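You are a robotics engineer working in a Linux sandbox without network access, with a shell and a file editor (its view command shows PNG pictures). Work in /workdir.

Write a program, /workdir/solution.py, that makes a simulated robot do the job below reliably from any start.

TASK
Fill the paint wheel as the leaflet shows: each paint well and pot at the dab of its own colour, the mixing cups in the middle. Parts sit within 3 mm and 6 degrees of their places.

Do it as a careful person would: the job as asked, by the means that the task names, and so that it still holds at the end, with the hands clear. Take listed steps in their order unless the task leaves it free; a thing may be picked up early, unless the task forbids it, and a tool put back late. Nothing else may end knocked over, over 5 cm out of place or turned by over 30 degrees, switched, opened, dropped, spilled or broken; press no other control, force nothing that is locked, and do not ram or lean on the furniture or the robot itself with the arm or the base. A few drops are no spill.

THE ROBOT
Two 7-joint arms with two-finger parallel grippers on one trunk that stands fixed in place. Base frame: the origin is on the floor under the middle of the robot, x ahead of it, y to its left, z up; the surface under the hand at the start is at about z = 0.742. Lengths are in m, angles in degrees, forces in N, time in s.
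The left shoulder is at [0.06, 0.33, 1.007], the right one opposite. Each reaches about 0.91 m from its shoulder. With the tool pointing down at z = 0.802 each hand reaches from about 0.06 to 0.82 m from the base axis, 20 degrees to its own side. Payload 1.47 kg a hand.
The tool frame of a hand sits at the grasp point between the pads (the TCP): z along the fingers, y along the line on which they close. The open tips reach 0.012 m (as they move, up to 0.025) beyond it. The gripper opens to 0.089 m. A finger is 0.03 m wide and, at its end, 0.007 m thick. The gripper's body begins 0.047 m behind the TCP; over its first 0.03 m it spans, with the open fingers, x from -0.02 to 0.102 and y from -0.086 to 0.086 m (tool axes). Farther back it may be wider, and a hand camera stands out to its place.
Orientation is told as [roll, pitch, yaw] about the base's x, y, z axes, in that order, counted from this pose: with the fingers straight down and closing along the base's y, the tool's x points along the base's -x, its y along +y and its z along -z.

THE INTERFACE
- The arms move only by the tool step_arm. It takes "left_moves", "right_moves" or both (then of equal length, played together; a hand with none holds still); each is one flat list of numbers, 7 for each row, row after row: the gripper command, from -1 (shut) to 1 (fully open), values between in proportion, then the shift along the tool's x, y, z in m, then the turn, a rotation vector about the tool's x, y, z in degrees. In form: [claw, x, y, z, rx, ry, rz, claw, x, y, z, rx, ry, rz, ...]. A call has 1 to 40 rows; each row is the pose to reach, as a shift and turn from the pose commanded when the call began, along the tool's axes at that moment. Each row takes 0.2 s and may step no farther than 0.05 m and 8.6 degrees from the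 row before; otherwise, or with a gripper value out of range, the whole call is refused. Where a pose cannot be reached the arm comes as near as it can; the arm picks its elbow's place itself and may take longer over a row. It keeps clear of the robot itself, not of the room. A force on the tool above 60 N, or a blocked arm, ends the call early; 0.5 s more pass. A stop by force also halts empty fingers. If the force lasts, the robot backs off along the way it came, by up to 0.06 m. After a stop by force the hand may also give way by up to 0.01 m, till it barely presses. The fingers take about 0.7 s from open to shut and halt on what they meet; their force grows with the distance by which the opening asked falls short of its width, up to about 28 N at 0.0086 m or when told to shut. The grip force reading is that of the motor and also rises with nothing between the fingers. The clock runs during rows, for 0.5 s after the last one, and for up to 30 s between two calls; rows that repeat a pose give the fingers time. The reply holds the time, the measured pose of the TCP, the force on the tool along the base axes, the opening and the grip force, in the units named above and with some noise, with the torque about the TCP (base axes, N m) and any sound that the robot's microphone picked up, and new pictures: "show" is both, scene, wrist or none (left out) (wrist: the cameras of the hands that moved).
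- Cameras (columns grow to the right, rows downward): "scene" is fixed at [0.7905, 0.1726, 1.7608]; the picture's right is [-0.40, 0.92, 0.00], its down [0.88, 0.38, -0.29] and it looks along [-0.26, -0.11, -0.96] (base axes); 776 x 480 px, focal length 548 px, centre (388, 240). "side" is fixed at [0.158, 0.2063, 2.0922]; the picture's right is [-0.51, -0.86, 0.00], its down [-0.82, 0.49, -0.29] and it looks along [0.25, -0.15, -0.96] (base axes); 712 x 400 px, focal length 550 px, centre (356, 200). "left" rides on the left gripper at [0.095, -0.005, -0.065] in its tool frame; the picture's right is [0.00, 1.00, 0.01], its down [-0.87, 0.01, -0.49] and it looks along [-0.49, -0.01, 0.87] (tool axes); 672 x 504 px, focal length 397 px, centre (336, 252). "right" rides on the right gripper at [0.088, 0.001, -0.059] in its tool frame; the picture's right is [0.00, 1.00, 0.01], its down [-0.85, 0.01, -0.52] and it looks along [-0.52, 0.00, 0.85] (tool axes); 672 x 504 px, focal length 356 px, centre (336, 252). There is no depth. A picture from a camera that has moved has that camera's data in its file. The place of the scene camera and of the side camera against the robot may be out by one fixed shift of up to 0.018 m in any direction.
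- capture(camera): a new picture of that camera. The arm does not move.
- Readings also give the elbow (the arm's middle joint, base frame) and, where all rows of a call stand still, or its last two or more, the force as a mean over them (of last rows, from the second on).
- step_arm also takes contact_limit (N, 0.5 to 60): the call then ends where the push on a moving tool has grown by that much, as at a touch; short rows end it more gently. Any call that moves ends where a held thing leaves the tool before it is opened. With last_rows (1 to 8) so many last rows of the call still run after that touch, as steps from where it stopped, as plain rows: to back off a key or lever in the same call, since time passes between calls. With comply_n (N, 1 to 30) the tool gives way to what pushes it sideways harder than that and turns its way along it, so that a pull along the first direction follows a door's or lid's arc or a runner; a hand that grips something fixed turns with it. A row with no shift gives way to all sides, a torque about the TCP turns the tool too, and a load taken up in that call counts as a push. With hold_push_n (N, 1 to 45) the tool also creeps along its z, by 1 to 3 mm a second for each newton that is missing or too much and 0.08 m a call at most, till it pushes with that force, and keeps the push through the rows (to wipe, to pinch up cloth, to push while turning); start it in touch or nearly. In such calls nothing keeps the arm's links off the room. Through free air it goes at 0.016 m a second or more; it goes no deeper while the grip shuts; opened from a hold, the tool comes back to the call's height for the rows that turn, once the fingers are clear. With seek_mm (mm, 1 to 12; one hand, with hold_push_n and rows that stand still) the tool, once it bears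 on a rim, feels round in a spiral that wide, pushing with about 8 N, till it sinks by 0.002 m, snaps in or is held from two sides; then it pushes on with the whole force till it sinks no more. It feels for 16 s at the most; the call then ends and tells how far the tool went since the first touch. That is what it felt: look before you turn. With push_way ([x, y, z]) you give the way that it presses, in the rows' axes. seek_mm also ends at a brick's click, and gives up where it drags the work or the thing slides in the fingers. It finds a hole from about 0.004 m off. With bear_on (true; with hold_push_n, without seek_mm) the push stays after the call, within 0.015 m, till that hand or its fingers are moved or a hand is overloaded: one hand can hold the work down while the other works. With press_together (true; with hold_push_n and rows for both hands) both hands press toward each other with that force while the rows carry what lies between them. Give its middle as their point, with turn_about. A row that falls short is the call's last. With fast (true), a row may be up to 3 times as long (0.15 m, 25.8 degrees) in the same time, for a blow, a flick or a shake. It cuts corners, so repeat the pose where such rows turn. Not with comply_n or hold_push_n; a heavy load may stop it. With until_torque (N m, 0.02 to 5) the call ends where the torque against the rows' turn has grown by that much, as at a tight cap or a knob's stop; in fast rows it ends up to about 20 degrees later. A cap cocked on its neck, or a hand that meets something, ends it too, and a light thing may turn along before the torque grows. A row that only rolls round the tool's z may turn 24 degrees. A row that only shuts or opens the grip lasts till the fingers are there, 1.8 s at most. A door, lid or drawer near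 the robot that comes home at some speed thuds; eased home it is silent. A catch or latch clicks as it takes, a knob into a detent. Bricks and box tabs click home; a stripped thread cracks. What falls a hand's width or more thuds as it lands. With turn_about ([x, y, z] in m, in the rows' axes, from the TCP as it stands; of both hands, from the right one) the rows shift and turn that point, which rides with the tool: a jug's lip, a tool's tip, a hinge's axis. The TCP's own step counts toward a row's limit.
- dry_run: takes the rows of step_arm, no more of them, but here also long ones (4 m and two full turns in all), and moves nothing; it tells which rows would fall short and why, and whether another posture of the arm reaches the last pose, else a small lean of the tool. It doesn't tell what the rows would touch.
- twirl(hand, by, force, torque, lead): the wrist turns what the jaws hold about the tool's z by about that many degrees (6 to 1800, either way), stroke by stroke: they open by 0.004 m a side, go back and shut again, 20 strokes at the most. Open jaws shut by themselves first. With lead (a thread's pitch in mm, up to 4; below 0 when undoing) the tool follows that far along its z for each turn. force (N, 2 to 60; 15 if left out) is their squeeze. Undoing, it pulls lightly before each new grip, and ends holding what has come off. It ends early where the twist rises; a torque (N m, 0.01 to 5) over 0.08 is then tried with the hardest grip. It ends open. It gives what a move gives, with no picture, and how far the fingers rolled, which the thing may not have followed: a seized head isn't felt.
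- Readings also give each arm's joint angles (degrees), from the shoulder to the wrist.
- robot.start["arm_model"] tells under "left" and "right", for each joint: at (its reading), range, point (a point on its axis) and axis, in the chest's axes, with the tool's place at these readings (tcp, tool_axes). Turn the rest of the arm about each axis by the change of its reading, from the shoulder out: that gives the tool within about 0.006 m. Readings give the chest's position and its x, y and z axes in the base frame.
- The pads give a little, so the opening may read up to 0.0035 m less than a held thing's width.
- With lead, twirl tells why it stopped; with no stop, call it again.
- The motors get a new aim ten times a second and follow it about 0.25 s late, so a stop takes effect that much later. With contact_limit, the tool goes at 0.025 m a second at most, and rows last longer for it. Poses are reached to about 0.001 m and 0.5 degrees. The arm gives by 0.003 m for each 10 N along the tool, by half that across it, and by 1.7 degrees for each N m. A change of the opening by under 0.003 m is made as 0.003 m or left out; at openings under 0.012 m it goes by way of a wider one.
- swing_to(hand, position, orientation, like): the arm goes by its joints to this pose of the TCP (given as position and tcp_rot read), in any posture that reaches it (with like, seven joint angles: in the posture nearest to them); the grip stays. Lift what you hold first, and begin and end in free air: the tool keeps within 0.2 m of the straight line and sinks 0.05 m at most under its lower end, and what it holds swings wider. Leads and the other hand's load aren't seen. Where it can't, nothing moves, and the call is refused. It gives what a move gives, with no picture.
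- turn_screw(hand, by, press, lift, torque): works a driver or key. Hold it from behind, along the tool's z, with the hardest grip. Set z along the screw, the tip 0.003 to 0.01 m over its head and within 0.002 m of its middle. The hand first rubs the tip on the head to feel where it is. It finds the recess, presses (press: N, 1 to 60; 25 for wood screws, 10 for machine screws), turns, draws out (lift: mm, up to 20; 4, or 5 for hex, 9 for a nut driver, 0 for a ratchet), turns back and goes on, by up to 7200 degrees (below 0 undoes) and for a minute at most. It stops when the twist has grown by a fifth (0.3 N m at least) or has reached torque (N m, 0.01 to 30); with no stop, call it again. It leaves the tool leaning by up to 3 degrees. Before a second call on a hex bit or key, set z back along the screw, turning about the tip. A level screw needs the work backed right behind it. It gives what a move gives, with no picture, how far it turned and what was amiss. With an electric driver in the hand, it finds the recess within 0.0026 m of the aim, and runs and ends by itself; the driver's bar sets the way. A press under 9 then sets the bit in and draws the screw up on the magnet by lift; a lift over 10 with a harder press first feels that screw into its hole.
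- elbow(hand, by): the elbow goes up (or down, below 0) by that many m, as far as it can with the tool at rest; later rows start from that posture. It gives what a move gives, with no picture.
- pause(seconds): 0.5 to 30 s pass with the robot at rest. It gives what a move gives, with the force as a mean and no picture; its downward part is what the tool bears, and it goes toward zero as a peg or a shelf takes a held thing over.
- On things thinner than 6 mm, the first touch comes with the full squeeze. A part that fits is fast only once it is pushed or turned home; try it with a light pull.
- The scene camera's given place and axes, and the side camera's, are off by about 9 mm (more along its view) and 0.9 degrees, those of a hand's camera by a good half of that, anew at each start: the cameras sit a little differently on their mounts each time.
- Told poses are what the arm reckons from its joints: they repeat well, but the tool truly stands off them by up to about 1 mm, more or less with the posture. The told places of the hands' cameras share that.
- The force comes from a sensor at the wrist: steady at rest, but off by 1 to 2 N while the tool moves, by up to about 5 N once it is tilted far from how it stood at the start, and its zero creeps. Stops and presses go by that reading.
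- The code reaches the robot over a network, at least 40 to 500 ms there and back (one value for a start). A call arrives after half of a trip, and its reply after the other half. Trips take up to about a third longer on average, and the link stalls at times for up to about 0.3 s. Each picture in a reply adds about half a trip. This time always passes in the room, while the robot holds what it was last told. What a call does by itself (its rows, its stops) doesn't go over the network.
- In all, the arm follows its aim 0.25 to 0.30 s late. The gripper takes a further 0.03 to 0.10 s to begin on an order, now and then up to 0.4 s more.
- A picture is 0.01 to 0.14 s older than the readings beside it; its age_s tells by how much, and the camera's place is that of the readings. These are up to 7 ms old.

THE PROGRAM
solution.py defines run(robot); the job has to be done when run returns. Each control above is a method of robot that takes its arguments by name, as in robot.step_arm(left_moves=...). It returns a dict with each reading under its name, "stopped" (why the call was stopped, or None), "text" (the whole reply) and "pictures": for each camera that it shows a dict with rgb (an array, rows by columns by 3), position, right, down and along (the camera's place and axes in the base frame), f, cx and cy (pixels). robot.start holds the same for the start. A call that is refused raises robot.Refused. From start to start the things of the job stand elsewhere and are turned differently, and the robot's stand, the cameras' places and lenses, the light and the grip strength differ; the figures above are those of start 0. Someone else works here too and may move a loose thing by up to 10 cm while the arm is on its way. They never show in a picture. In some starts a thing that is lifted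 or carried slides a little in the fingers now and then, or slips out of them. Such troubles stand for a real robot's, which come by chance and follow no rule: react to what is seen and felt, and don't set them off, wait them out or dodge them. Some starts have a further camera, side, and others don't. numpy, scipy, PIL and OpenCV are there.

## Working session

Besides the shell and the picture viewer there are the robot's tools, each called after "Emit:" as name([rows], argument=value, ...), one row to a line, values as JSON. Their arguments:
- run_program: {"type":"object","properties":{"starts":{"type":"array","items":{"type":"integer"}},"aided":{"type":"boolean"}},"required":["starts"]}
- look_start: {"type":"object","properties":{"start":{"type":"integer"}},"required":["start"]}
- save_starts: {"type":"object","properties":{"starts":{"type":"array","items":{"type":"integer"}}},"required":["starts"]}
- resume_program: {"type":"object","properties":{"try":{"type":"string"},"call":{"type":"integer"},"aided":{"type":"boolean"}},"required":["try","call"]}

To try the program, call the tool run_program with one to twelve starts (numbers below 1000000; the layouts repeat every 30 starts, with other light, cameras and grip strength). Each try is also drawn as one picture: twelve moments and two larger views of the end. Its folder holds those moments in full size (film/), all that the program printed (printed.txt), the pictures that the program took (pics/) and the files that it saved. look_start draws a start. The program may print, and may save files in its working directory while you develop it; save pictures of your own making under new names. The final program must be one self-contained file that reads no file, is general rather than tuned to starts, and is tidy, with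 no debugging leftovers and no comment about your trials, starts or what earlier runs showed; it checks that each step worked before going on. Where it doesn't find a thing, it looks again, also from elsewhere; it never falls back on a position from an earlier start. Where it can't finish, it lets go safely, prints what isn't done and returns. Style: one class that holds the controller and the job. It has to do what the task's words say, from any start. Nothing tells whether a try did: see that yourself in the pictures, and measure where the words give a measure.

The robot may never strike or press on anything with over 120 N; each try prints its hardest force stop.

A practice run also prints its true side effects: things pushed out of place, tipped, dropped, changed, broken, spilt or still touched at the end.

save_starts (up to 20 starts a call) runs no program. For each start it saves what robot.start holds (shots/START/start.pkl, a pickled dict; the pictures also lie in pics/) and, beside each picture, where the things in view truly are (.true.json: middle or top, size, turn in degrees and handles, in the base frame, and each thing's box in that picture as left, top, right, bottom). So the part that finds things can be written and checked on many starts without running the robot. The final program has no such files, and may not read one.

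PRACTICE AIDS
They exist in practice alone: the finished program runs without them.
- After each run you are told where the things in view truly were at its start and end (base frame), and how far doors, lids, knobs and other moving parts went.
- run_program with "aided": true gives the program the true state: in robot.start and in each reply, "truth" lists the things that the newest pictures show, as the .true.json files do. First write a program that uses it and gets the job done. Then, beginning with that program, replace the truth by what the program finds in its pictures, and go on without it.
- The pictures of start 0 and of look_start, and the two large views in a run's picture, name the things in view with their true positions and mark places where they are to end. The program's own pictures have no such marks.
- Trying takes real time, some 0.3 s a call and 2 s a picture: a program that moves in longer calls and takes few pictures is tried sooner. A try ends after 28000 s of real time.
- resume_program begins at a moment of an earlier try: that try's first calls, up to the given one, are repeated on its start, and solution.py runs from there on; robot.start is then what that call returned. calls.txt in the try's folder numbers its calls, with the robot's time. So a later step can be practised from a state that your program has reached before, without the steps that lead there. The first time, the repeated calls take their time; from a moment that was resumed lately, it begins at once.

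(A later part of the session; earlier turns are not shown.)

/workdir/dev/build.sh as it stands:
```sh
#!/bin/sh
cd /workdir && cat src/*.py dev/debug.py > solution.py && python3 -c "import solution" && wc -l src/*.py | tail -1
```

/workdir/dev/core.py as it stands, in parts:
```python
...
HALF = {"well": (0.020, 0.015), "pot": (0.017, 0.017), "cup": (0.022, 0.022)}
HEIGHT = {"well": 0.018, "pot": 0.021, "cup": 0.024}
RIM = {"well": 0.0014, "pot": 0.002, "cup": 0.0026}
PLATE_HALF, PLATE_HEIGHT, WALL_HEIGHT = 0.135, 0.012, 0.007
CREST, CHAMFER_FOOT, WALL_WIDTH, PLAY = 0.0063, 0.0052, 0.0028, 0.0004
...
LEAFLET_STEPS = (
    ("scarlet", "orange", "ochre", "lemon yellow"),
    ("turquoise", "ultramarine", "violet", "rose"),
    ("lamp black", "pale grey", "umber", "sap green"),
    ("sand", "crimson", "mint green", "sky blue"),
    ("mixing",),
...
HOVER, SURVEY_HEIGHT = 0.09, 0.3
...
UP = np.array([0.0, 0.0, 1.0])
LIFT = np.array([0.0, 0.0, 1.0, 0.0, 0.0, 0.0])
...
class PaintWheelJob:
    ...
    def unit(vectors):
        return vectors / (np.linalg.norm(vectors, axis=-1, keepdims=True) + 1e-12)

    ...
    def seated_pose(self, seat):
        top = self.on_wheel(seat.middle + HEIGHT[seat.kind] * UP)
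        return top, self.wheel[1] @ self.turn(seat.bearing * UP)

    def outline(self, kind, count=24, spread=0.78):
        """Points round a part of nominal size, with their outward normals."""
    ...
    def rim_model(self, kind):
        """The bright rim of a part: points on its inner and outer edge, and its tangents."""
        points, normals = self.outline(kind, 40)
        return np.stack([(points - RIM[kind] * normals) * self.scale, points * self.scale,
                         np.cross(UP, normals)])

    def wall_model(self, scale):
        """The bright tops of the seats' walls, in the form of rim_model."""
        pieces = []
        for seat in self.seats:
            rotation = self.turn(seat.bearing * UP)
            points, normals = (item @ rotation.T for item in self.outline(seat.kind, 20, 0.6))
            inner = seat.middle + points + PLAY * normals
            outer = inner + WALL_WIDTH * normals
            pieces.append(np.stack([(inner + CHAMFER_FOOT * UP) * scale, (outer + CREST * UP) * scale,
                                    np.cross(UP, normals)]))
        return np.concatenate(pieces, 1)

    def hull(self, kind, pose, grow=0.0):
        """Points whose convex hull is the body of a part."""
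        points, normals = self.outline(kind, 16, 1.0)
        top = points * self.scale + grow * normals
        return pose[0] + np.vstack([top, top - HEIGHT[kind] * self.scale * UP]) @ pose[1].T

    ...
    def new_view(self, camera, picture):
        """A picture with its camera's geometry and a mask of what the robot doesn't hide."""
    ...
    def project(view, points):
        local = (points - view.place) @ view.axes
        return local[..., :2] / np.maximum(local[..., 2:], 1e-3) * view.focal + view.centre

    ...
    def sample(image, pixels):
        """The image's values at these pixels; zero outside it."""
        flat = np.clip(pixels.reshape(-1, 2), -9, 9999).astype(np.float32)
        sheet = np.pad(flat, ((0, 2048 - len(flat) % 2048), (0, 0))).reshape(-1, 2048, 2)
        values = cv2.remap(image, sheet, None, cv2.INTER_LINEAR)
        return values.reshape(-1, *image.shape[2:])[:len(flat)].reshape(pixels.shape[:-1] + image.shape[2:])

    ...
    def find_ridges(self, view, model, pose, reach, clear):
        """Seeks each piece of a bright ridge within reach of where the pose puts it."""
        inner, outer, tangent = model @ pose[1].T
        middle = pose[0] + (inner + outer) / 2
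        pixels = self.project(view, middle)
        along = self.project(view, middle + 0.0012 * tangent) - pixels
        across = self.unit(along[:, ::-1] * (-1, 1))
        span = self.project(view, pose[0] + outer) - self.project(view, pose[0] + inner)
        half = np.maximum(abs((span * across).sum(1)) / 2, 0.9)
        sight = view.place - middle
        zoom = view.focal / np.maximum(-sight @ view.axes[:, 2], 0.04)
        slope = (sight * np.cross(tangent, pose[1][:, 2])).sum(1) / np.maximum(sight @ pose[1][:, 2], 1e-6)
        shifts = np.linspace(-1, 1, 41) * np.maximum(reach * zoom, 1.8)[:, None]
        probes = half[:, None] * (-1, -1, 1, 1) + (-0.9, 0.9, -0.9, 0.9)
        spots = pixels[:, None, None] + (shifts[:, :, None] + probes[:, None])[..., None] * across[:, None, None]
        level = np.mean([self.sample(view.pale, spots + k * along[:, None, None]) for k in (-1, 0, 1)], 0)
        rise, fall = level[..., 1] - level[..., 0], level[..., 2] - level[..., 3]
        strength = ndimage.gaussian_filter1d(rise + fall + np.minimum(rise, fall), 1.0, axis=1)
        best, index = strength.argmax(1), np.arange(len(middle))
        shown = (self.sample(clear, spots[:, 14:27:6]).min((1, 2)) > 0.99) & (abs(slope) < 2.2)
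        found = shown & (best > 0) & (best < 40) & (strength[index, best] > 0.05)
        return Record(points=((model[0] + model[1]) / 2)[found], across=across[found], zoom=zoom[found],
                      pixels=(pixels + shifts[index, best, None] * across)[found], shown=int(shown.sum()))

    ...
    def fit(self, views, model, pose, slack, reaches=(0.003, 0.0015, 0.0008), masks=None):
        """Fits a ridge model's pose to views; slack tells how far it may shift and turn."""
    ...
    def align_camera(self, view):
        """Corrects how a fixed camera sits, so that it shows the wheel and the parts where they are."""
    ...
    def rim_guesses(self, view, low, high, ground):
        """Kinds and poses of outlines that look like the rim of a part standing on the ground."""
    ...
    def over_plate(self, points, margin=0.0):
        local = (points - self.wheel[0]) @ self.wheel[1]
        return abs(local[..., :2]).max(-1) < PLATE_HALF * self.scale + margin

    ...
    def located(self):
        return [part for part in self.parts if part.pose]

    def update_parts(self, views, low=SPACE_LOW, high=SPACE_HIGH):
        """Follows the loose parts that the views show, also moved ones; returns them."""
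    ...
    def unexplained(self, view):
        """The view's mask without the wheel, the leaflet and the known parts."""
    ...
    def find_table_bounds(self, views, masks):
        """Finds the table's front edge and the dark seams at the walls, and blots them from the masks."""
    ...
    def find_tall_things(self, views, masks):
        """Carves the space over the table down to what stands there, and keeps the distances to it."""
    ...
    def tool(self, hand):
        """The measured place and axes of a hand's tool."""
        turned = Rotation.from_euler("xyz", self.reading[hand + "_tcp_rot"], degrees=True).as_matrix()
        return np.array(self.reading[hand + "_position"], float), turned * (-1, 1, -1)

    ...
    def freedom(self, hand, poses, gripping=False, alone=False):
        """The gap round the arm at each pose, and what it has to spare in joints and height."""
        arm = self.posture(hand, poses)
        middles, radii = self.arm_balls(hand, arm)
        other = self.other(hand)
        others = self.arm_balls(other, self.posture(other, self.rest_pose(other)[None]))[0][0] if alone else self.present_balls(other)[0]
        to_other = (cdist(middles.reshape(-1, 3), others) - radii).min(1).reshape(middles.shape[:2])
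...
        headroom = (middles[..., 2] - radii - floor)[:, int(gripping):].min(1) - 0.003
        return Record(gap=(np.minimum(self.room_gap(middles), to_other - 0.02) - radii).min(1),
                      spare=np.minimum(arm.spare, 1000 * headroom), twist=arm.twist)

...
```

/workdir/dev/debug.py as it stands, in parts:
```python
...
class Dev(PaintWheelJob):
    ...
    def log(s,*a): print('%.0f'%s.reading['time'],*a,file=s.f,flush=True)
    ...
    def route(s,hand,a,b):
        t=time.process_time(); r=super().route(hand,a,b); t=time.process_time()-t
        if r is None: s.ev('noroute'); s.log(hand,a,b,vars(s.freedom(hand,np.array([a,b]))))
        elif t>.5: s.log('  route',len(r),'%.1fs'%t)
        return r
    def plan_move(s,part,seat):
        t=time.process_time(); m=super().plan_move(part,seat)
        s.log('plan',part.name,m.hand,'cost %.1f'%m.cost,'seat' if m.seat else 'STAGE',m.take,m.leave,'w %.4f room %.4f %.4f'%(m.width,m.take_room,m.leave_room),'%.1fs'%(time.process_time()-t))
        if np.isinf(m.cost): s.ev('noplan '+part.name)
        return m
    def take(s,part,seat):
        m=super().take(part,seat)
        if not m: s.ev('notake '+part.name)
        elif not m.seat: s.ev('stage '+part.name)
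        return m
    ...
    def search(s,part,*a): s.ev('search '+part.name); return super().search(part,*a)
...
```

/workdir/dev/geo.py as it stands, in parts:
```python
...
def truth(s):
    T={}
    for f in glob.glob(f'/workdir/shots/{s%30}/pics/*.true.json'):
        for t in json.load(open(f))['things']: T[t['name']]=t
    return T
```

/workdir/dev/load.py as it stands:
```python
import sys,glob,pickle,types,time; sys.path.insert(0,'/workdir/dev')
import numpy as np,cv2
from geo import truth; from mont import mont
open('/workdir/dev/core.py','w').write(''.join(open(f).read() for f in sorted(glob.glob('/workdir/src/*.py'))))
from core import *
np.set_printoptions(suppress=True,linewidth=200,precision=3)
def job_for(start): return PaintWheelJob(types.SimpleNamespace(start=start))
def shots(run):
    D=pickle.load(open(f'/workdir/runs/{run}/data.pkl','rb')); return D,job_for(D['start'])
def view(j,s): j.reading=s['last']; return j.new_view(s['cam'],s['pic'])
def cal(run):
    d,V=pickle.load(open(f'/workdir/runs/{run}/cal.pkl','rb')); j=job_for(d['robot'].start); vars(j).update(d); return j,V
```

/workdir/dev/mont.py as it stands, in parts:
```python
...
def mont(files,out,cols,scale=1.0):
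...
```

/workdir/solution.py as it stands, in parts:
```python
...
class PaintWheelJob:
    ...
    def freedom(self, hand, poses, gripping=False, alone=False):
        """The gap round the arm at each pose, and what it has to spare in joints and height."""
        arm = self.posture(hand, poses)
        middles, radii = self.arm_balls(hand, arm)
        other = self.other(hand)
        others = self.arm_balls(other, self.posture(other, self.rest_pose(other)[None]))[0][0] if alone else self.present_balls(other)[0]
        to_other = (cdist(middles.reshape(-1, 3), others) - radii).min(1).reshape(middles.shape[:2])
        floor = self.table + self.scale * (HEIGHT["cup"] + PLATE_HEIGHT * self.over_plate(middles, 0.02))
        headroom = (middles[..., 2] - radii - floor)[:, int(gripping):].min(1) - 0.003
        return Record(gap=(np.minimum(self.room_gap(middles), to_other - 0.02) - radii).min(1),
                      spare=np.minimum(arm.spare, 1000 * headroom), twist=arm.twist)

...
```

```bash
cd /workdir && cat > dev/ed.py <<'E'
import glob
def sub(a,b,n=1):
    hits=[f for f in glob.glob('/workdir/src/*.py')+['/workdir/dev/debug.py'] if a in open(f).read()]
    assert len(hits)==1,(hits,a); s=open(hits[0]).read(); assert s.count(a)==n,(s.count(a),a); open(hits[0],'w').write(s.replace(a,b))
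def method(name,text):
    """replace a whole method (with its decorator)"""
    import re
    for f in glob.glob('/workdir/src/*.py'):
        s=open(f).read(); m=re.search(r'(    @staticmethod\n)?    def %s\(.*?\n\n(?=    def |    @|    # --|\ndef |\Z)'%name,s,re.S)
        if m: open(f,'w').write(s[:m.start()]+(text.strip('\n')+'\n\n' if text else '')+s[m.end():]); return
    raise KeyError(name)
E
cd dev && python3 - <<'E'
from ed import *
sub("""        floor = self.table + self.scale * (HEIGHT["cup"] + PLATE_HEIGHT * self.over_plate(middles, 0.02))
""","""        raised = self.over_plate(middles, 0.02) if self.wheel else True
        floor = self.table + self.scale * (HEIGHT["cup"] + PLATE_HEIGHT * raised)
""")
E
python3 - <<'E'
from load import *
for run in ('008_start8','006_start2'):
    j,V=cal(run);j.parts=job_for(j.robot.start).parts;j.walls=[];j.reading=j.robot.start
    j.update_parts(V[2:-4]);print(len(j.located()))
    for v in V[:2]: m=j.mount[v.camera];j.align_camera(v);print(m,j.mount[v.camera])
    j.update_parts(V[:2]);T=truth(int(run.split('start')[1]))
    print([round(1000*np.linalg.norm(t['centre'][:2]-p.pose[0][:2])) for p in j.located() for n,t in T.items() if n.startswith(p.name)])
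    M=[j.unexplained(v) for v in V];j.find_table_bounds(V,M);j.find_tall_things(V,M)
    for name in sum(LEAFLET_STEPS,()):
        for seat in sorted([s for s in j.seats if s.name==name],key=lambda s:-j.seated_pose(s)[0][0]):
            p=[p for p in j.parts if p.name==name and not p.seat][0];t=time.time();m=j.plan_move(p,seat);t1=time.time()
            r=j.route(m.hand,m.take+HOVER*LIFT,m.leave+HOVER*LIFT) if np.isfinite(m.cost) else None
            print(name,m.hand,'%.1f'%m.cost,bool(m.seat),m.take[3:].round(),m.leave[3:].round(),np.round([m.width,m.take_room,m.leave_room],4)*1000,None if r is None else len(r),'%.1f %.1f'%(t1-t,time.time()-t1))
            p.seat=seat;p.pose=j.seated_pose(seat)
E
```

```text
19
[ 0.009 -0.01  -0.005  1.026  0.925 -1.451] [ 0.023 -0.016 -0.003  0.85   0.299 -1.563]
[ 0.006  0.005 -0.005 -0.134 -0.046 -0.705] [-0.001  0.01  -0.005  0.247  0.292 -0.84 ]
[1, 2, 2, 1, 1, 2, 0, 1, 1, 1, 3, 1, 2, 0, 2]
scarlet right 0.9 True [-0.  0. 94.] [  0.  -0. -10.] [ 38.5 341.7   6.3] 19 0.0 0.0
orange right 0.8 True [  5.  -5. -45.] [ 7.  2. 20.] [38.5  7.7  6.3] 10 0.0 0.0
ochre left inf True [ 13.  -4. 164.] [-11.   9. -40.] [28.8  0.   0. ] None 0.0 0.0
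lemon yellow right 7.0 False [14. -2. -7.] [-1. 14. 95.] [38.5 37.8 31.8] 20 0.9 0.0
turquoise left 0.7 True [  0.  -0. -54.] [  0.  -0. -40.] [28.8 20.8  5.9] 6 0.0 0.0
ultramarine right 0.7 True [  0.  -0. -18.] [ 0.  0. 80.] [ 38.5 135.7   6.3] 17 0.0 0.0
violet right 0.8 True [ 0.  0. 60.] [ -0.   0. 110.] [ 38.5 204.9   6.3] 11 0.0 0.0
rose left 2.1 True [ -9.  10. 132.] [ 11.  -9. -40.] [ 38.5 132.4   5.4] 28 0.0 0.0
lamp black left 5.1 True [ 18. -38. -65.] [ 14. -39. -70.] [ 38.5 192.3   6.1] 11 0.8 0.0
pale grey right 2.8 True [ -6.  27. 102.] [18. 22. 50.] [28.8 28.5  3.9] 12 0.0 0.0
umber left 1.3 True [ 7.  1. 11.] [  7.  -1. -10.] [38.5 31.2  6.3] 6 0.0 0.0
sap green left 3.0 True [ 27.  -9. -18.] [ 10. -26. -70.] [28.8 17.7  3.7] 10 0.0 0.0
sand left 0.8 True [ 6.  4. 30.] [  5.  -4. -40.] [32.7 94.4  7.6] 14 0.1 0.0
crimson right 0.9 True [-6. -3. 30.] [ -1.   7. -85.] [ 32.7 136.9   8.2] 19 0.1 0.0
mint green right 4.9 True [21. 36. 60.] [39. 14. 20.] [32.7 23.6  7.4] 10 0.1 0.0
sky blue right 1.6 True [ 4. 14. 75.] [13.  5. 20.] [32.7 96.3  7.7] 11 0.1 0.0
mixing right 1.1 True [10. 10. 45.] [13.  5. 20.] [ 42.3 166.8   5.6] 10 0.1 0.0
mixing left 1.1 True [12.  7. 30.] [ 13.  -6. -25.] [42.3 54.6  5.4] 10 0.1 0.0
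mixing right 3.3 True [20. 20. 45.] [18. 22. 50.] [42.3 64.3  4.9] 7 0.1 0.0
18
[ 0.001 -0.001 -0.001 -0.356 -0.133  0.348] [-0.001 -0.003 -0.004 -0.405 -0.045  0.358]
[-0.004  0.006 -0.004 -0.541 -0.151  0.316] [-0.019  0.005 -0.005 -0.565  0.643  0.134]
[1, 1, 1, 1, 1, 0, 1, 0, 0, 0, 1, 1, 1, 1, 1]
scarlet left inf True [ 11.  -8. 145.] [ -6.  13. -65.] [28.  0.  0.] None 0.0 0.0
orange right 1.8 True [19.  9. 25.] [12. 17. 55.] [37.4 39.2  6.1] 6 0.0 0.0
ochre right 5.0 False [ 0. -0. -6.] [ 0.  0. 70.] [28.  11.7 19.1] 12 0.9 0.0
lemon yellow left inf True [ 10. -10. 135.] [-13.  -6.  25.] [28.  0.  0.] None 0.0 0.0
turquoise right 0.8 True [ -0.   0. 112.] [ 0. -0. -5.] [28.  34.1  5.7] 19 0.0 0.0
ultramarine left 0.7 True [ 0. -0. -9.] [  0.  -0. -65.] [37.4 17.   5.7] 10 0.1 0.0
violet left 0.7 True [  0.  -0. -79.] [  0.  -0. -35.] [37.4 96.8  5.7] 8 0.1 0.0
rose right 1.5 True [ 13.  -5. -22.] [14. -1. -5.] [37.4  5.7  4.8] 10 0.1 0.1
lamp black left 1.2 True [  7.  -2. -18.] [  6.  -4. -35.] [37.4 24.5  6.1] 5 0.0 0.0
pale grey left 0.7 True [ -0.  -0. -93.] [ 0. -0. -5.] [37.4 57.3  5.7] 15 0.0 0.0
umber right 2.7 True [ 26. -11. -24.] [25. 12. 25.] [37.4 52.5  5.1] 12 0.0 0.0
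sap green left 0.8 True [ -0.  -0. -97.] [ 0.  0. 55.] [37.4 98.8  5.7] 23 0.0 0.0
sand right 0.7 True [ 0.  0. 15.] [ 0.  0. 25.] [31.8 14.   7.3] 3 0.1 0.0
crimson left 0.8 True [ 7.  2. 15.] [  7.  -2. -20.] [31.8 39.7  8. ] 9 0.1 0.0
mint green left 0.7 True [ 0. -0. -0.] [ 0. -0. -5.] [31.8 39.1  6.8] 4 0.1 0.0
sky blue left 2.6 True [14. 24. 60.] [ 26. -10. -20.] [ 31.8 155.6   7.2] 17 0.1 0.0
mixing left 0.8 True [  5.  -5. -45.] [ 7. -1. -5.] [41.1 33.7  6. ] 9 0.1 0.0
mixing left 0.7 True [0. 0. 0.] [ -0.  -0. -95.] [ 41.1 131.2   7.9] 17 0.1 0.0
mixing right 3.1 True [ 25. -25. -45.] [ 29. -20. -35.] [41.1 98.2  5.1] 10 0.1 0.0
```

```bash
cd /workdir && dev/build.sh
```

```text
 1215 total
```

Emit:
run_program(starts=[1])

```text
start 1: the program ran to its end; ended at 718 s after 448 calls; force stops 0; side effects: none; picture: runs/010_start1/film.png
truly, at the start (base frame, m): paint wheel base middle [0.624, 0.028, 0.752], turned -86.0 degrees; lemon yellow paint well middle [0.658, -0.197, 0.751], turned -77.0 degrees; ochre paint well middle [0.4, 0.183, 0.751], turned 57.0 degrees; orange paint well middle [0.73, 0.392, 0.751], turned -19.0 degrees; scarlet paint well middle [0.586, -0.161, 0.751], turned -87.0 degrees; rose paint well middle [0.677, 0.28, 0.751], turned -138.0 degrees; violet paint well middle [0.491, -0.368, 0.751], turned -176.0 degrees; ultramarine paint well middle [0.516, 0.281, 0.751], turned -171.0 degrees; turquoise paint well middle [0.606, -0.257, 0.751], turned -16.0 degrees; sap green paint well middle [0.706, -0.172, 0.751], turned 89.0 degrees; umber paint well middle [0.764, -0.156, 0.751], turned 159.0 degrees; pale grey paint well middle [0.789, -0.313, 0.751], turned -153.0 degrees; lamp black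 paint well middle [0.61, 0.297, 0.751], turned 175.0 degrees; sky blue gouache pot middle [0.594, 0.196, 0.753], turned 128.0 degrees; mint green gouache pot middle [0.855, -0.216, 0.753], turned 129.0 degrees; crimson gouache pot middle [0.691, -0.321, 0.753], turned 14.0 degrees
truly, at the end (base frame, m): paint wheel base middle [0.624, 0.028, 0.752], turned -86.0 degrees; lemon yellow paint well middle [0.712, 0.035, 0.763], turned 4.0 degrees; ochre paint well middle [0.703, -0.01, 0.763], turned -26.0 degrees; orange paint well middle [0.674, -0.046, 0.763], turned 124.0 degrees; scarlet paint well middle [0.631, -0.06, 0.763], turned -86.0 degrees; rose paint well middle [0.585, -0.052, 0.763], turned -115.0 degrees; violet paint well middle [0.551, -0.022, 0.763], turned -146.0 degrees; ultramarine paint well middle [0.536, 0.021, 0.763], turned -175.0 degrees; turquoise paint well middle [0.544, 0.066, 0.763], turned -26.0 degrees; sap green paint well middle [0.574, 0.101, 0.763], turned 124.0 degrees; umber paint well middle [0.617, 0.116, 0.763], turned 93.0 degrees; pale grey paint well middle [0.662, 0.108, 0.763], turned -116.0 degrees; lamp black paint well middle [0.697, 0.078, 0.763], turned 35.0 degrees; sky blue gouache pot middle [0.735, -0.068, 0.764], turned 103.0 degrees; mint green gouache pot middle [0.719, 0.139, 0.764], turned 152.0 degrees; crimson gouache pot middle [0.513, 0.123, 0.764], turned 60.0 degrees
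Not done: mixing cup.
183:SHORT; 183:notake ochre; 184:notake ochre; 371:slid rose 2mm 1deg; 633:notake mixing; 636:notake mixing; 656:search mixing; 663:notake mixing; 684:search mixing; 692:notake mixing; 692:search mixing; 699:notake mixing; 699:search mixing; 704:notake mixing; 704:search mixing; 710:notake mixing; 710:search mixing; 715:notake mixing cpu 29
```

```bash
cd /workdir; L=runs/010_start1/log.txt; grep -v look $L | head -24 | cut -c1-200; echo ...; grep -A12 SHORT $L | head -8 | cut -c1-260; grep -E "reach|stopped|block" $L | grep -v "step" | cut -c1-300; echo; grep sits $L | cut -c1-70; grep -v look $L | sed -n '/^6[0-4][0-9] /p' | cut -c1-200
```

```text
102 stock [0.623 0.028 0.754] -85.59887100271938 0.7422190676156792 0.9854426204235445 19 [(array([-0.087,  0.996,  0.   ]), np.float64(0.6240000000000011)), (array([-0.999, -0.052,  0.   ]), np.float
102 plan scarlet right cost 0.7 seat [ 0.586 -0.16   0.775  0.     0.     3.199] [ 0.63  -0.06   0.787  0.     0.     4.401] w 0.0394 room 0.0176 0.0065 0.1s
110   step right {'contact_limit': 5} err [-0.3  0.4 -1.3] F [0.2, 0.0, 0.2] 0.0548 
112   jaws 0.0314 0.0392 27.3 [0.3, -0.1, 0.0]
116   held q1.00 sh0.47 [-0.4  0.  -0.5] [-0.1 -2.1 -0.2]
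116   wheel q0.98 n271 [0.1 0.2 0.4] [ 0.04 -0.03 -0.02]
120   step right {'contact_limit': 5} err [ 0.2 -0.2  6.8] F [-0.4, -0.2, 0.0] 0.0392 stopped in row 8 (right hand): the force on the tool changed
123   held q1.00 sh0.47 [ 0.3 -0.   0.1] [-0.1  0.  -0.1]
123   wheel q0.99 n275 [-0.4 -0.4  0.2] [0.04 0.01 0.04]
127   step right {'contact_limit': 5} err [-0.4  0.1  2.1] F [-1.5, -0.8, 3.1] 0.0392 
128   jaws 0.0484 0.0484 0.0 [0.2, -0.2, 0.0]
130   wheel q0.95 n293 [ 0.1 -0.   0.4] [ 0.04 -0.    0.01]
130   sits scarlet True q1.00 [-0.   0.3  0.5] 0.9
130 plan orange left cost 1.7 seat [   0.729    0.393    0.778   -4.493  -13.26  -108.718] [ 0.673 -0.045  0.79  11.549  7.914 34.422] w 0.0394 room 0.1932 0.0065 0.0s
143   step left {'contact_limit': 5} err [ 0.5  0.2 -0.8] F [-0.2, -0.2, 0.1] 0.0548 
145   jaws 0.0314 0.0392 27.3 [-0.1, -0.3, 0.1]
156   held q0.90 sh0.50 [-0.3 -0.  -0.7] [-0.2 -2.3 -0. ]
156   wheel q0.98 n226 [0.  0.2 0.3] [0.02 0.04 0.02]
160   step left {'contact_limit': 5} err [-0.3 -0.9  2.2] F [-0.3, -0.6, 2.6] 0.0392 
161   jaws 0.0484 0.0484 0.2 [0.0, -0.4, -0.3]
163   wheel q0.89 n228 [-0.2  0.1  0.2] [0.01 0.04 0.04]
163   sits orange True q1.00 [ 0.3 -0.2  1. ] 0.8
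163 plan ochre right cost 1.4 seat [  0.4     0.183   0.778 -11.7     7.688 146.693] [ 0.703 -0.01   0.79   6.032 12.634 64.478] w 0.0394 room 0.0546 0.0065 0.0s
180   step right {'contact_limit': 5} err [-0.2 -0.1  0.1] F [0.0, 0.0, 0.2] 0.0552 
...
183 !! SHORT
183 [  0.4     0.183   0.868 -11.627   7.623 147.963] time: 183.4
left_position: [0.4203, 0.3197, 1.0641]
left_tcp_rot: [-0.2, 0.1, -149.9]
left_ft_force: [0.1, 0.0, 0.3]
left_moment: [0.0, 0.02, 0.01]
left_opening: 0.0484
left_finger_force: 0.0
stopped in row 7 (right hand): the held thing left the tool; the commanded pose is now the measured one

130   sits scarlet True q1.00 [-0.   0.3  0.5] 0.9
163   sits orange True q1.00 [ 0.3 -0.2  1. ] 0.8
222   sits ochre True q1.00 [-0.2  0.7  1.5] 1.7
266   sits lemon yellow True q0.95 [0.1 0.5 1.4] 1.2
286   sits turquoise True q0.88 [-0.4  0.2  0.9] 0.2
314   sits ultramarine True q1.00 [ 0.4 -0.2  0.6] 0.9
339   sits violet True q1.00 [0.3 0.  0.7] 1.1
378   sits rose True q1.00 [-0.1  0.6  0.9] 0.9
408   sits lamp black True q1.00 [0.2 0.4 1.2] 0.1
452   sits pale grey True q0.97 [0.  0.8 1.5] 1.3
490   sits umber True q1.00 [0.1 0.1 0.6] 1.2
525   sits sap green True q1.00 [-0.2  0.3  0.5] 0.6
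544   sits sand True q0.95 [-0.   0.3  0.6] 0.6
569   sits crimson True q0.90 [0.1 0.  0. ] 0.7
606   sits mint green True q0.95 [ 0.1 -0.2  0.1] 0.4
626   sits sky blue True q0.95 [ 0.1 -0.8  0.4] 0.7
656   sits mixing True q0.85 [-0.   0.  -0.8] 1.2
684   sits mixing True q0.95 [-0.2 -0.9 -1.5] 0.7
602   step right {'contact_limit': 5} err [0.7 0.8 6.7] F [3.5, 2.3, -0.6] 0.0328 stopped in row 8 (right hand): the force on the tool changed
604   jaws 0.0425 0.042 0.0 [0.1, 0.4, 0.3]
606   wheel q0.77 n85 [ 0.2  0.1 -0.1] [-0.   -0.01  0.13]
606   sits mint green True q0.95 [ 0.1 -0.2  0.1] 0.4
606 plan sky blue right cost 1.0 seat [ 0.593  0.195  0.779  9.898  9.901 45.007] [ 0.734 -0.067  0.791 13.199  4.668 19.477] w 0.0335 room 0.0104 0.0078 0.1s
611   step right {'contact_limit': 5} err [ 0.3  0.3 -0.4] F [0.0, 0.0, 0.6] 0.048 
613   jaws 0.0255 0.0332 27.6 [0.0, 0.2, 0.5]
618   held q0.88 sh0.65 [-0.1  0.1 -0.3] [ 0.1 -0.5  0. ]
618   wheel q0.77 n213 [-0.1  0.   0.6] [ 0.03 -0.06  0.01]
622   step right {'contact_limit': 5} err [-0.6 -0.4  4. ] F [-0.9, -0.4, 0.3] 0.0332 stopped in row 10 (right hand): the force on the tool change
624   jaws 0.0425 0.042 0.0 [-0.1, 0.2, 0.4]
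626   wheel q0.65 n179 [-0.2  0.1  0.4] [ 0.04 -0.02  0.05]
626   sits sky blue True q0.95 [ 0.1 -0.8  0.4] 0.7
626 plan mixing left cost 0.7 seat [  0.481   0.199   0.776   0.     -0.    -29.987] [  0.654   0.031   0.787   0.     -0.    -25.459] w 0.0434 room 0.0141 0.0060 0.2s
626 plan mixing left cost 0.7 seat [0.445 0.362 0.775 0.    0.    0.019] [  0.654   0.031   0.787   0.     -0.    -25.459] w 0.0434 room 0.1755 0.0060 0.2s
626 plan mixing left cost 0.7 seat [  0.669   0.215   0.776   0.     -0.    -14.967] [  0.654   0.031   0.787   0.     -0.    -25.459] w 0.0434 room 0.0136 0.0060 0.2s
626 plan mixing left cost 0.7 seat [  0.481   0.199   0.776   0.     -0.    -29.987] [  0.654   0.031   0.787   0.     -0.    -25.459] w 0.0434 room 0.0141 0.0060 0.2s
633 !! notake mixing
633 plan mixing left cost 0.7 seat [0.445 0.362 0.775 0.    0.    0.019] [  0.654   0.031   0.787   0.     -0.    -25.459] w 0.0434 room 0.1755 0.0060 0.2s
633 plan mixing left cost 0.7 seat [  0.669   0.215   0.776   0.     -0.    -14.967] [  0.654   0.031   0.787   0.     -0.    -25.459] w 0.0434 room 0.0136 0.0060 0.2s
633 plan mixing left cost 0.7 seat [0.445 0.362 0.775 0.    0.    0.019] [  0.654   0.031   0.787   0.     -0.    -25.459] w 0.0434 room 0.1755 0.0060 0.2s
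636 !! notake mixing
636 plan mixing left cost 0.7 seat [  0.669   0.215   0.776   0.     -0.    -14.967] [  0.654   0.031   0.787   0.     -0.    -25.459] w 0.0434 room 0.0136 0.0060 0.2s
642   step left {'contact_limit': 5} err [ 0.4 -0.4 -0.3] F [0.0, 0.0, -0.5] 0.0592 
644   jaws 0.0354 0.0432 27.8 [0.0, 0.1, -0.3]
648   held q0.81 sh0.68 [-0.5 -0.4 -0.9] [-1.  -2.5  0. ]
648   wheel q0.65 n161 [0.  0.3 0.7] [-0.   -0.01 -0.1 ]
```

```bash
cd /workdir && cat >> dev/load.py <<'E'
def run_(name):
    d=sorted(glob.glob(f'/workdir/runs/{name}' if 'start' in str(name) else f'/workdir/runs/*_start{name}'))[-1]
    D=pickle.load(open(d+'/data.pkl','rb')); D['dir']=d; return D
def at(D,i,final=False):
    s=D['shots'][i]; j=job_for(D['start']); vars(j).update(pickle.loads(s['state']))
    if final: vars(j).update({k:v for k,v in pickle.loads(D['shots'][final]['state']).items()})
    if D['tall'] is not None and j.front: j.tall=D['tall'].astype(float)
    j.reading=s['last']; return j,j.new_view(s['cam'],dict(s['pic'],rgb=cv2.imdecode(s['pic']['rgb'],-1)))
def pic(D,i): 
    im=cv2.imdecode(D['shots'][i]['pic']['rgb'],-1)[...,::-1].copy(); cv2.putText(im,str(i),(5,25),0,.9,(0,255,255),2); return im
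E
ls -l --time-style=full-iso runs/010_start1 | cut -c24-100; L=runs/010_start1/log.txt; grep -B1 "notake" $L | grep look; grep "step.*row" $L | cut -c1-110; cd dev; python3 - <<'E'
from load import *
import re
D=run_(1);L=open(D['dir']+'/log.txt').read()
I=[int(x) for x in re.findall(r'look (\d+) \w+\n\d+ !! notake',L)]
mont([pic(D,i) for i in I[:4]+[19,21,len(D['shots'])-2,len(D['shots'])-17]],'/workdir/view/a.png',4,.6)
E
```

```text
t     9131 1970-01-01 00:00:00.000000000 +0000 calls.txt
t 57778736 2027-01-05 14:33:00.833295638 +0000 data.pkl
t     4096 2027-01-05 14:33:14.537296216 +0000 film
t  1419763 1970-01-01 00:00:00.000000000 +0000 film.png
t    22861 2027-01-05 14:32:59.461295580 +0000 log.txt
t    12288 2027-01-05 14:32:59.395452981 +0000 pics
t      365 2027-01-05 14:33:00.813295637 +0000 printed.txt
t    72354 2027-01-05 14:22:20.520371612 +0000 solution.py
184   look 26 right
633   look 83 left
636   look 84 left
663   look 90 left
692   look 96 left
699   look 99 left
704   look 102 left
710   look 105 left
715   look 108 left
120   step right {'contact_limit': 5} err [ 0.2 -0.2  6.8] F [-0.4, -0.2, 0.0] 0.0392 stopped in row 8 (right 
183   step right {} err [ 0.  -0.1 -0.3] F [0.2, 0.0, -0.2] 0.0312 stopped in row 7 (right hand): the held thi
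204   step right {'contact_limit': 5} err [-0.4 -0.3  4.7] F [-0.2, -0.9, -0.2] 0.0396 stopped in row 10 (righ
211   step right {'contact_limit': 5} err [ 0.1 -0.9  4.6] F [-0.2, -0.2, -0.1] 0.0396 stopped in row 10 (righ
218   step right {'contact_limit': 5} err [-0.5  0.1  5.9] F [-0.2, -0.9, 0.4] 0.0396 stopped in row 9 (right 
247   step right {'contact_limit': 5} err [-0.1 -0.1  5.3] F [-0.3, -0.4, -0.2] 0.0296 stopped in row 9 (right
255   step right {'contact_limit': 5} err [0.2 0.3 5.2] F [-0.3, -0.1, 0.1] 0.0296 stopped in row 10 (right ha
336   step right {'contact_limit': 5} err [-0.   0.7  1.9] F [-0.3, 0.9, 0.7] 0.0392 stopped in row 10 (right 
361   step left {'contact_limit': 5} err [ 0.  -0.2  6.1] F [-0.7, 0.1, -0.4] 0.0392 stopped in row 8 (left ha
368   step left {'contact_limit': 5} err [-0.3 -0.5  8.4] F [-0.6, 0.2, -0.1] 0.0392 stopped in row 7 (left ha
375   step left {'contact_limit': 5} err [ 0.6 -0.5  3.5] F [0.5, -0.3, 0.4] 0.0392 stopped in row 10 (left ha
434   step right {'contact_limit': 5} err [ 0.7 -0.9  4.4] F [-0.1, 0.1, -0.1] 0.0296 stopped in row 10 (right
441   step right {'contact_limit': 5} err [ 0.6 -0.6  5.4] F [0.1, -0.8, 0.1] 0.0296 stopped in row 9 (right h
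449   step right {'contact_limit': 5} err [ 0.5 -0.7  2.6] F [1.1, -0.3, 0.8] 0.0296 stopped in row 10 (right 
472   step right {'contact_limit': 5} err [-0.6 -0.2  4.5] F [-0.3, 0.3, 0.0] 0.0392 stopped in row 10 (right 
480   step right {'contact_limit': 5} err [-0.1 -0.6  4.5] F [-0.2, 0.4, 0.2] 0.0392 stopped in row 10 (right 
487   step right {'contact_limit': 5} err [-0.   0.4  5.1] F [-0.4, 0.2, 0.3] 0.0392 stopped in row 10 (right 
507   step right {'contact_limit': 5} err [-0.  1.  7.] F [-0.2, 0.1, 0.3] 0.0392 stopped in row 10 (right han
514   step right {'contact_limit': 5} err [0.2 0.5 6.1] F [-0.3, -0.4, 0.3] 0.0392 stopped in row 9 (right han
589   step right {'contact_limit': 5} err [0.6 0.4 5.1] F [-0.1, 0.2, 0.2] 0.0332 stopped in row 10 (right han
596   step right {'contact_limit': 5} err [ 0.1 -0.4  8.6] F [0.3, 0.2, 0.3] 0.0328 stopped in row 7 (right ha
602   step right {'contact_limit': 5} err [0.7 0.8 6.7] F [3.5, 2.3, -0.6] 0.0328 stopped in row 8 (right hand
622   step right {'contact_limit': 5} err [-0.6 -0.4  4. ] F [-0.9, -0.4, 0.3] 0.0332 stopped in row 10 (right
653   step left {'contact_limit': 5} err [-0.8  0.1  2.4] F [-0.2, 0.0, -0.1] 0.0432 stopped in row 10 (left h
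681   step left {'contact_limit': 5} err [-0.9 -0.9  2.4] F [-0.5, 0.0, -0.6] 0.0428 stopped in row 10 (left h
```

View /workdir/view/a.png

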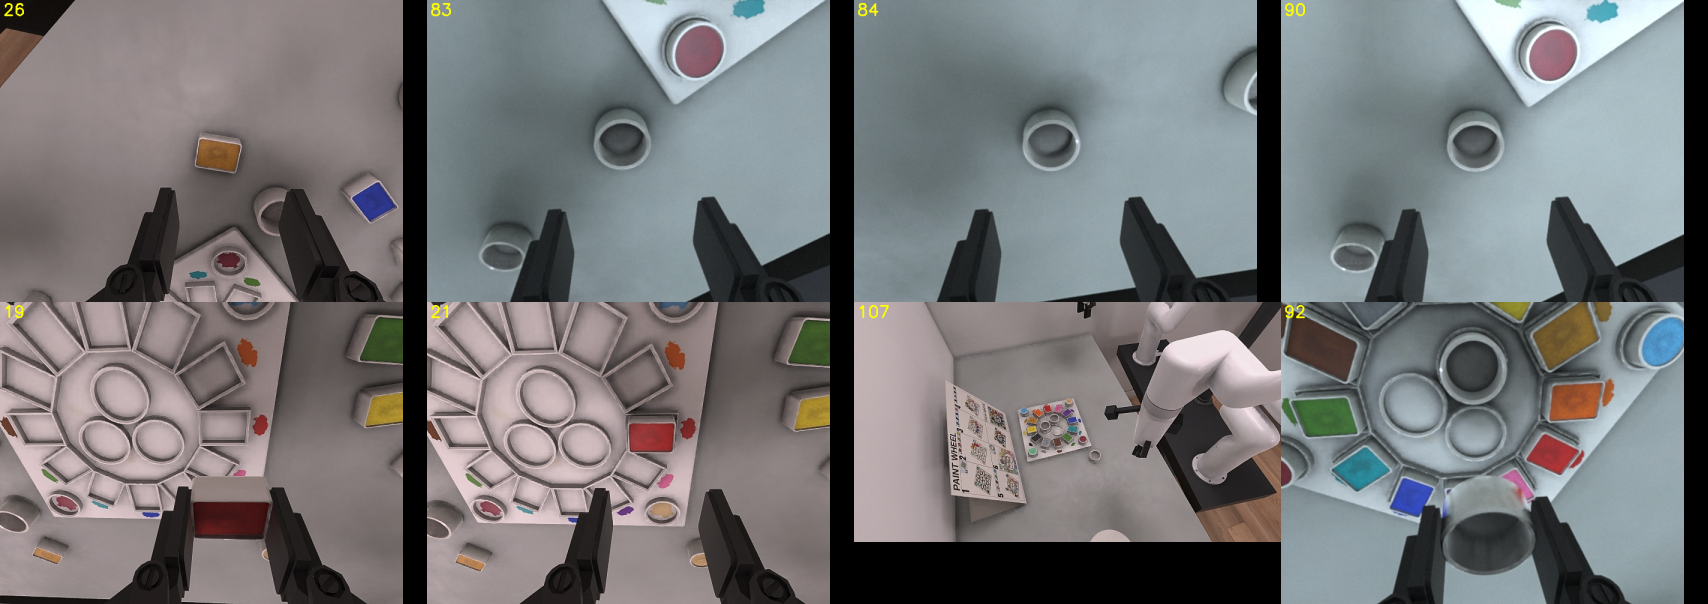

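```bash
cd /workdir; grep held runs/010_start1/log.txt | grep " q" | cut -c1-70 | awk 'NR%2'; cd dev; cat >> load.py <<'E'
def crop(j,v,P,size=130,z=3,marks=()):
    c=j.project(v,P); M=np.float32([[z,0,z*(size/2-c[0])],[0,z,z*(size/2-c[1])]])
    im=cv2.warpAffine(v.rgb[...,::-1].astype(np.uint8),M,(int(size*z),int(size*z)),flags=cv2.INTER_CUBIC)
    for Q,col in marks:
        for p in j.project(v,Q.reshape(-1,3)): cv2.circle(im,tuple(((p-c+size/2)*z).round().astype(int).tolist()),1,col,-1)
    return im
def rim(j,kind,pose): return pose[0]+j.rim_model(kind)[:2]@pose[1].T
E
python3 - <<'E'
from load import *
D=run_(1);ims=[]
for i in (83,84,85):
    j,v=at(D,i);p=min([p for p in j.located() if not p.seat],key=lambda p:np.linalg.norm(p.pose[0]-j.tool('left')[0]))
    G=j.rim_guesses(v,p.pose[0][:2]-.03,p.pose[0][:2]+.03,j.table);print([(k,((g[0]-p.pose[0])*1000).round(1)) for k,g in G])
    f=j.fit([v],j.rim_model('cup'),p.pose,(0.003, 0.003, 0.0003, 0.1, 0.1, 6),(.002,.001));print(f.quality,f.shown,(f.pose[0]-p.pose[0])*1000)
    ims.append(crop(j,v,p.pose[0],140,3,[(rim(j,'cup',f.pose),(0,0,255))]))
H=[i for i,s in enumerate(D['shots']) if 'held' in s]
for i in (H[0],H[2],H[-3],H[-2],H[-1]):
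    j,v=at(D,i);p,m=pickle.loads(D['shots'][i]['held']);pl,ax=j.tool(m.hand);pose=(pl+ax@m.hold[0],ax@m.hold[1])
    ims.append(crop(j,v,pose[0]-.008*UP,210,2,[(rim(j,p.kind,pose),(0,0,255)),(j.hull(p.kind,pose)[16:],(0,255,0))]))
mont(ims,'/workdir/view/a.png',4)
E
```

```text
116   held q1.00 sh0.47 [-0.4  0.  -0.5] [-0.1 -2.1 -0.2]
156   held q0.90 sh0.50 [-0.3 -0.  -0.7] [-0.2 -2.3 -0. ]
207   held q0.95 sh0.50 [-0.  -0.  -0.1] [-0.1 -0.3  0.1]
243   held q0.86 sh0.53 [ 0.3  0.4 -0.6] [ 0.3 -2.7 -0.5]
258   held q0.95 sh0.53 [0.1 0.5 0.1] [0.2 0.  0.2]
306   held q1.00 sh0.50 [-0.4  0.  -0.4] [ 0.5 -1.7  0.1]
357   held q1.00 sh0.50 [-0.3  0.  -0.4] [ 0.1 -2.1  0. ]
371   held q1.00 sh0.50 [2.1 0.  0.8] [-0.1  0.8  0.2]
430   held q0.78 sh0.57 [-0.1  1.1 -0.5] [ 0.3 -1.5 -0.5]
444   held q0.61 sh0.57 [ 0.3  0.  -0.1] [ 0.  -1.1  0. ]
475   held q0.85 sh0.50 [0.3 0.  0.2] [0.  0.1 0. ]
503   held q1.00 sh0.47 [-0.1 -0.  -0.4] [-0.1 -2.   0. ]
517   held q1.00 sh0.50 [-0.2 -0.  -0.1] [-0.1 -0.1 -0. ]
562   held q1.00 sh0.62 [ 1.7 -0.2  0.8] [-0.5  0.4  0. ]
592   held q0.81 sh0.68 [ 0.  -0.3 -0.1] [-0.  -0.2 -0. ]
618   held q0.88 sh0.65 [-0.1  0.1 -0.3] [ 0.1 -0.5  0. ]
676   held q0.81 sh0.68 [-0.1 -0.4 -0.6] [ 0.  -2.4 -0. ]
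[('well', array([-2.7,  2. , -5.9])), ('cup', array([0.2, 0.5, 0. ]))]
0.575 1.0 [-0.248  0.812 -0.04 ]
[('well', array([-2.8, -1.4, -5.5])), ('cup', array([ 0.3, -1.1,  0.4]))]
0.675 1.0 [-0.434 -0.513 -0.041]
[('well', array([-6.7,  2.9, -5.9])), ('cup', array([-0.9, -0.3,  0.1]))]
0.85 1.0 [-0.4    0.281 -0.101]
```

View /workdir/view/a.png

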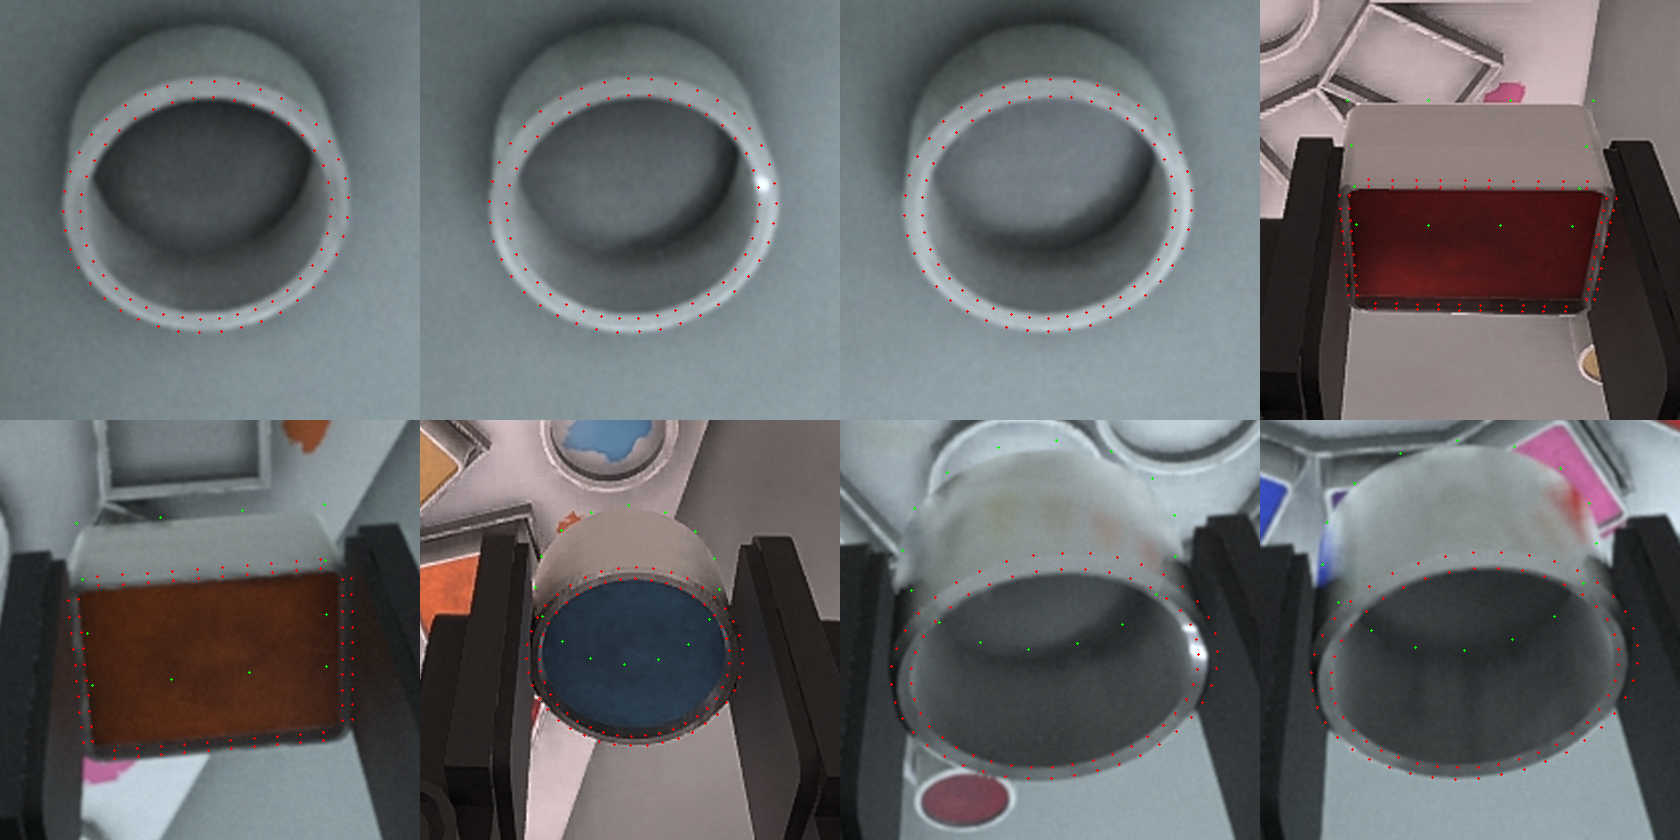

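```bash
cd /workdir/dev; python3 - <<'E'
from ed import *
sub('''"""Seeks each piece of a bright ridge within reach of where the pose puts it."""''','''"""Seeks each piece of a bright ridge near where the pose puts it; one without width is an edge."""''')
sub('''        strength = ndimage.gaussian_filter1d(rise + fall + np.minimum(rise, fall), 1.0, axis=1)
''','''        strength = np.where(span.any(1)[:, None], rise + fall + np.minimum(rise, fall), abs(rise - fall))
        strength = ndimage.gaussian_filter1d(strength, 1.0, axis=1)
''')
sub("& (abs(slope) < 2.2)","& ((abs(slope) < 2.2) | ~span.any(1))")
sub('''    def wall_model(self, scale):''','''    def edge_model(self, kind, pose, eye):
        """A part's silhouette from the eye, and the near inner edge of its rim, in the form of rim_model."""
        points, normals = self.outline(kind, 40)
        top, down = points * self.scale, -HEIGHT[kind] * self.scale * UP
        eye = (eye - pose[0]) @ pose[1]
        facing, tangents = ((eye - top) * normals).sum(1) > 0, np.cross(UP, normals)
        pieces = [(top, facing != (eye[2] > 0)), (top + down - FOOT_INSET * normals, facing != (eye[2] < down[2])),
                  (top - RIM[kind] * self.scale * normals, (normals @ self.unit(eye) > -0.2) & (eye[2] > 0))]
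        return np.concatenate([np.stack([spots, spots, tangents])[:, shown] for spots, shown in pieces], 1)

    def wall_model(self, scale):''')
sub("PLATE_HALF, PLATE_HEIGHT, WALL_HEIGHT =","FOOT_INSET = 0.0006\nPLATE_HALF, PLATE_HEIGHT, WALL_HEIGHT =")
E
python3 - <<'E'
from load import *
import core
D=run_(1);R={k:[] for k in HALF}
for i,s in enumerate(D['shots']):
    if s['tag']!='take': continue
    j,v=at(D,i);p=min([p for p in j.located() if not p.seat],key=lambda p:np.linalg.norm(p.pose[0]-j.tool(s['cam'])[0]))
    f=j.fit([v],j.rim_model(p.kind),p.pose,(0.003, 0.003, 0.0003, 0.1, 0.1, 6),(.002,.001))
    P,N=j.outline(p.kind,40);o=np.arange(-.005,.002,.0001)
    L=j.sample(v.pale,j.project(v,f.pose[0]+((P[:,None]+o[:,None]*N[:,None])*j.scale)@f.pose[1].T));g=np.gradient(ndimage.gaussian_filter1d(L.mean(0),2))
    R[p.kind].append((o[g.argmax()],o[g.argmin()]))
for k in R: print(k,np.median(R[k],0)*1000,np.std(R[k],0)*1000)
core.RIM['cup']=.0032
for inset in (0,.0006,.0012):
  core.FOOT_INSET=inset;out={k:[] for k in HALF};prev=None
  for i,s in enumerate(D['shots']):
    if 'held' not in s or 'held' in D['shots'][i-1]: continue
    j,v=at(D,i);p,m=pickle.loads(s['held']);pl,ax=j.tool(m.hand);pose=(pl+ax@m.hold[0],ax@m.hold[1])
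    f=j.fit([v],j.edge_model(p.kind,pose,v.place),pose,(.002,.002,.001,2,2,2),(.003,.002,.001,.0006))
    r=np.r_[f.quality,(f.pose[0]-pose[0])@ax*1000,Rotation.from_matrix(f.pose[1]@pose[1].T).as_rotvec(degrees=True)@ax];out[p.kind].append(r)
    if inset==.0006: print(p.name[:6].ljust(6),m.hand[0],r.round(1))
  print(inset,{k:np.median(o,0).round(1).tolist() for k,o in out.items()})
E
```

```text
well [-1.1  0.1] [0.145 0.129]
pot [-1.95  0.  ] [0.083 0.043]
cup [-3.1  0.2] [0.064 0.04 ]
0 {'well': [0.9, -0.2, 0.0, 0.1, 0.1, -0.1, -0.1], 'pot': [0.6, -0.3, 0.1, 0.5, 0.5, 1.4, 0.0], 'cup': [0.6, -0.3, -0.1, 0.9, -0.8, 0.6, -0.0]}
scarle r [ 0.8  0.5  0.  -0.6  0.1  0.2 -0.2]
orange l [ 0.9 -0.2 -0.  -0.2  0.   0.9 -0.2]
ochre  r [ 0.8 -0.5  0.  -0.7 -0.1  0.2  0. ]
lemon  r [ 0.7  0.2  0.4  0.2  0.7 -0.3 -0.5]
turquo r [ 0.9 -0.3  0.   0.3 -0.1 -0.1  0.6]
ultram l [ 0.8  0.4  0.  -0.5  0.4  0.9  0. ]
violet r [ 0.8 -0.2  0.  -0.7  0.1  0.3  0. ]
rose   l [ 1.   0.5  0.  -0.5  0.2  0.7  0.4]
lamp b l [ 0.8 -0.1 -0.   1.   0.4  1.3 -0.1]
pale g r [ 0.8  0.5  0.6 -0.4  0.2  0.5 -0.4]
umber  r [ 0.9 -0.   0.   0.1 -0.1 -0.5  0.1]
sap gr r [ 0.8  1.3  0.  -0.9  0.1  0.6 -0.2]
sand   r [ 0.6 -0.7  0.1  0.7 -0.   0.5 -0. ]
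crimso r [ 0.6  1.4 -0.1  1.4  0.7  2.3  0. ]
mint g r [ 0.5 -0.6  0.4 -0.5  0.2  2.3  0.1]
sky bl r [ 0.6 -0.4 -0.   0.4  0.6  2.5  0.2]
mixing l [ 0.4 -0.2 -0.4  0.9 -0.3  2.4  0. ]
mixing l [ 0.8  0.1 -0.3  0.4  0.2 -0.5 -0. ]
0.0006 {'well': [0.8, 0.1, 0.0, -0.4, 0.1, 0.4, -0.1], 'pot': [0.6, -0.5, 0.0, 0.5, 0.4, 2.3, 0.1], 'cup': [0.6, -0.0, -0.4, 0.7, -0.1, 0.9, 0.0]}
0.0012 {'well': [0.8, 0.2, 0.0, -0.2, 0.1, 0.3, -0.1], 'pot': [0.6, -0.3, -0.0, 0.4, 0.0, 2.5, 0.0], 'cup': [0.6, 0.4, -0.6, 0.3, 0.8, 1.1, -0.0]}
```

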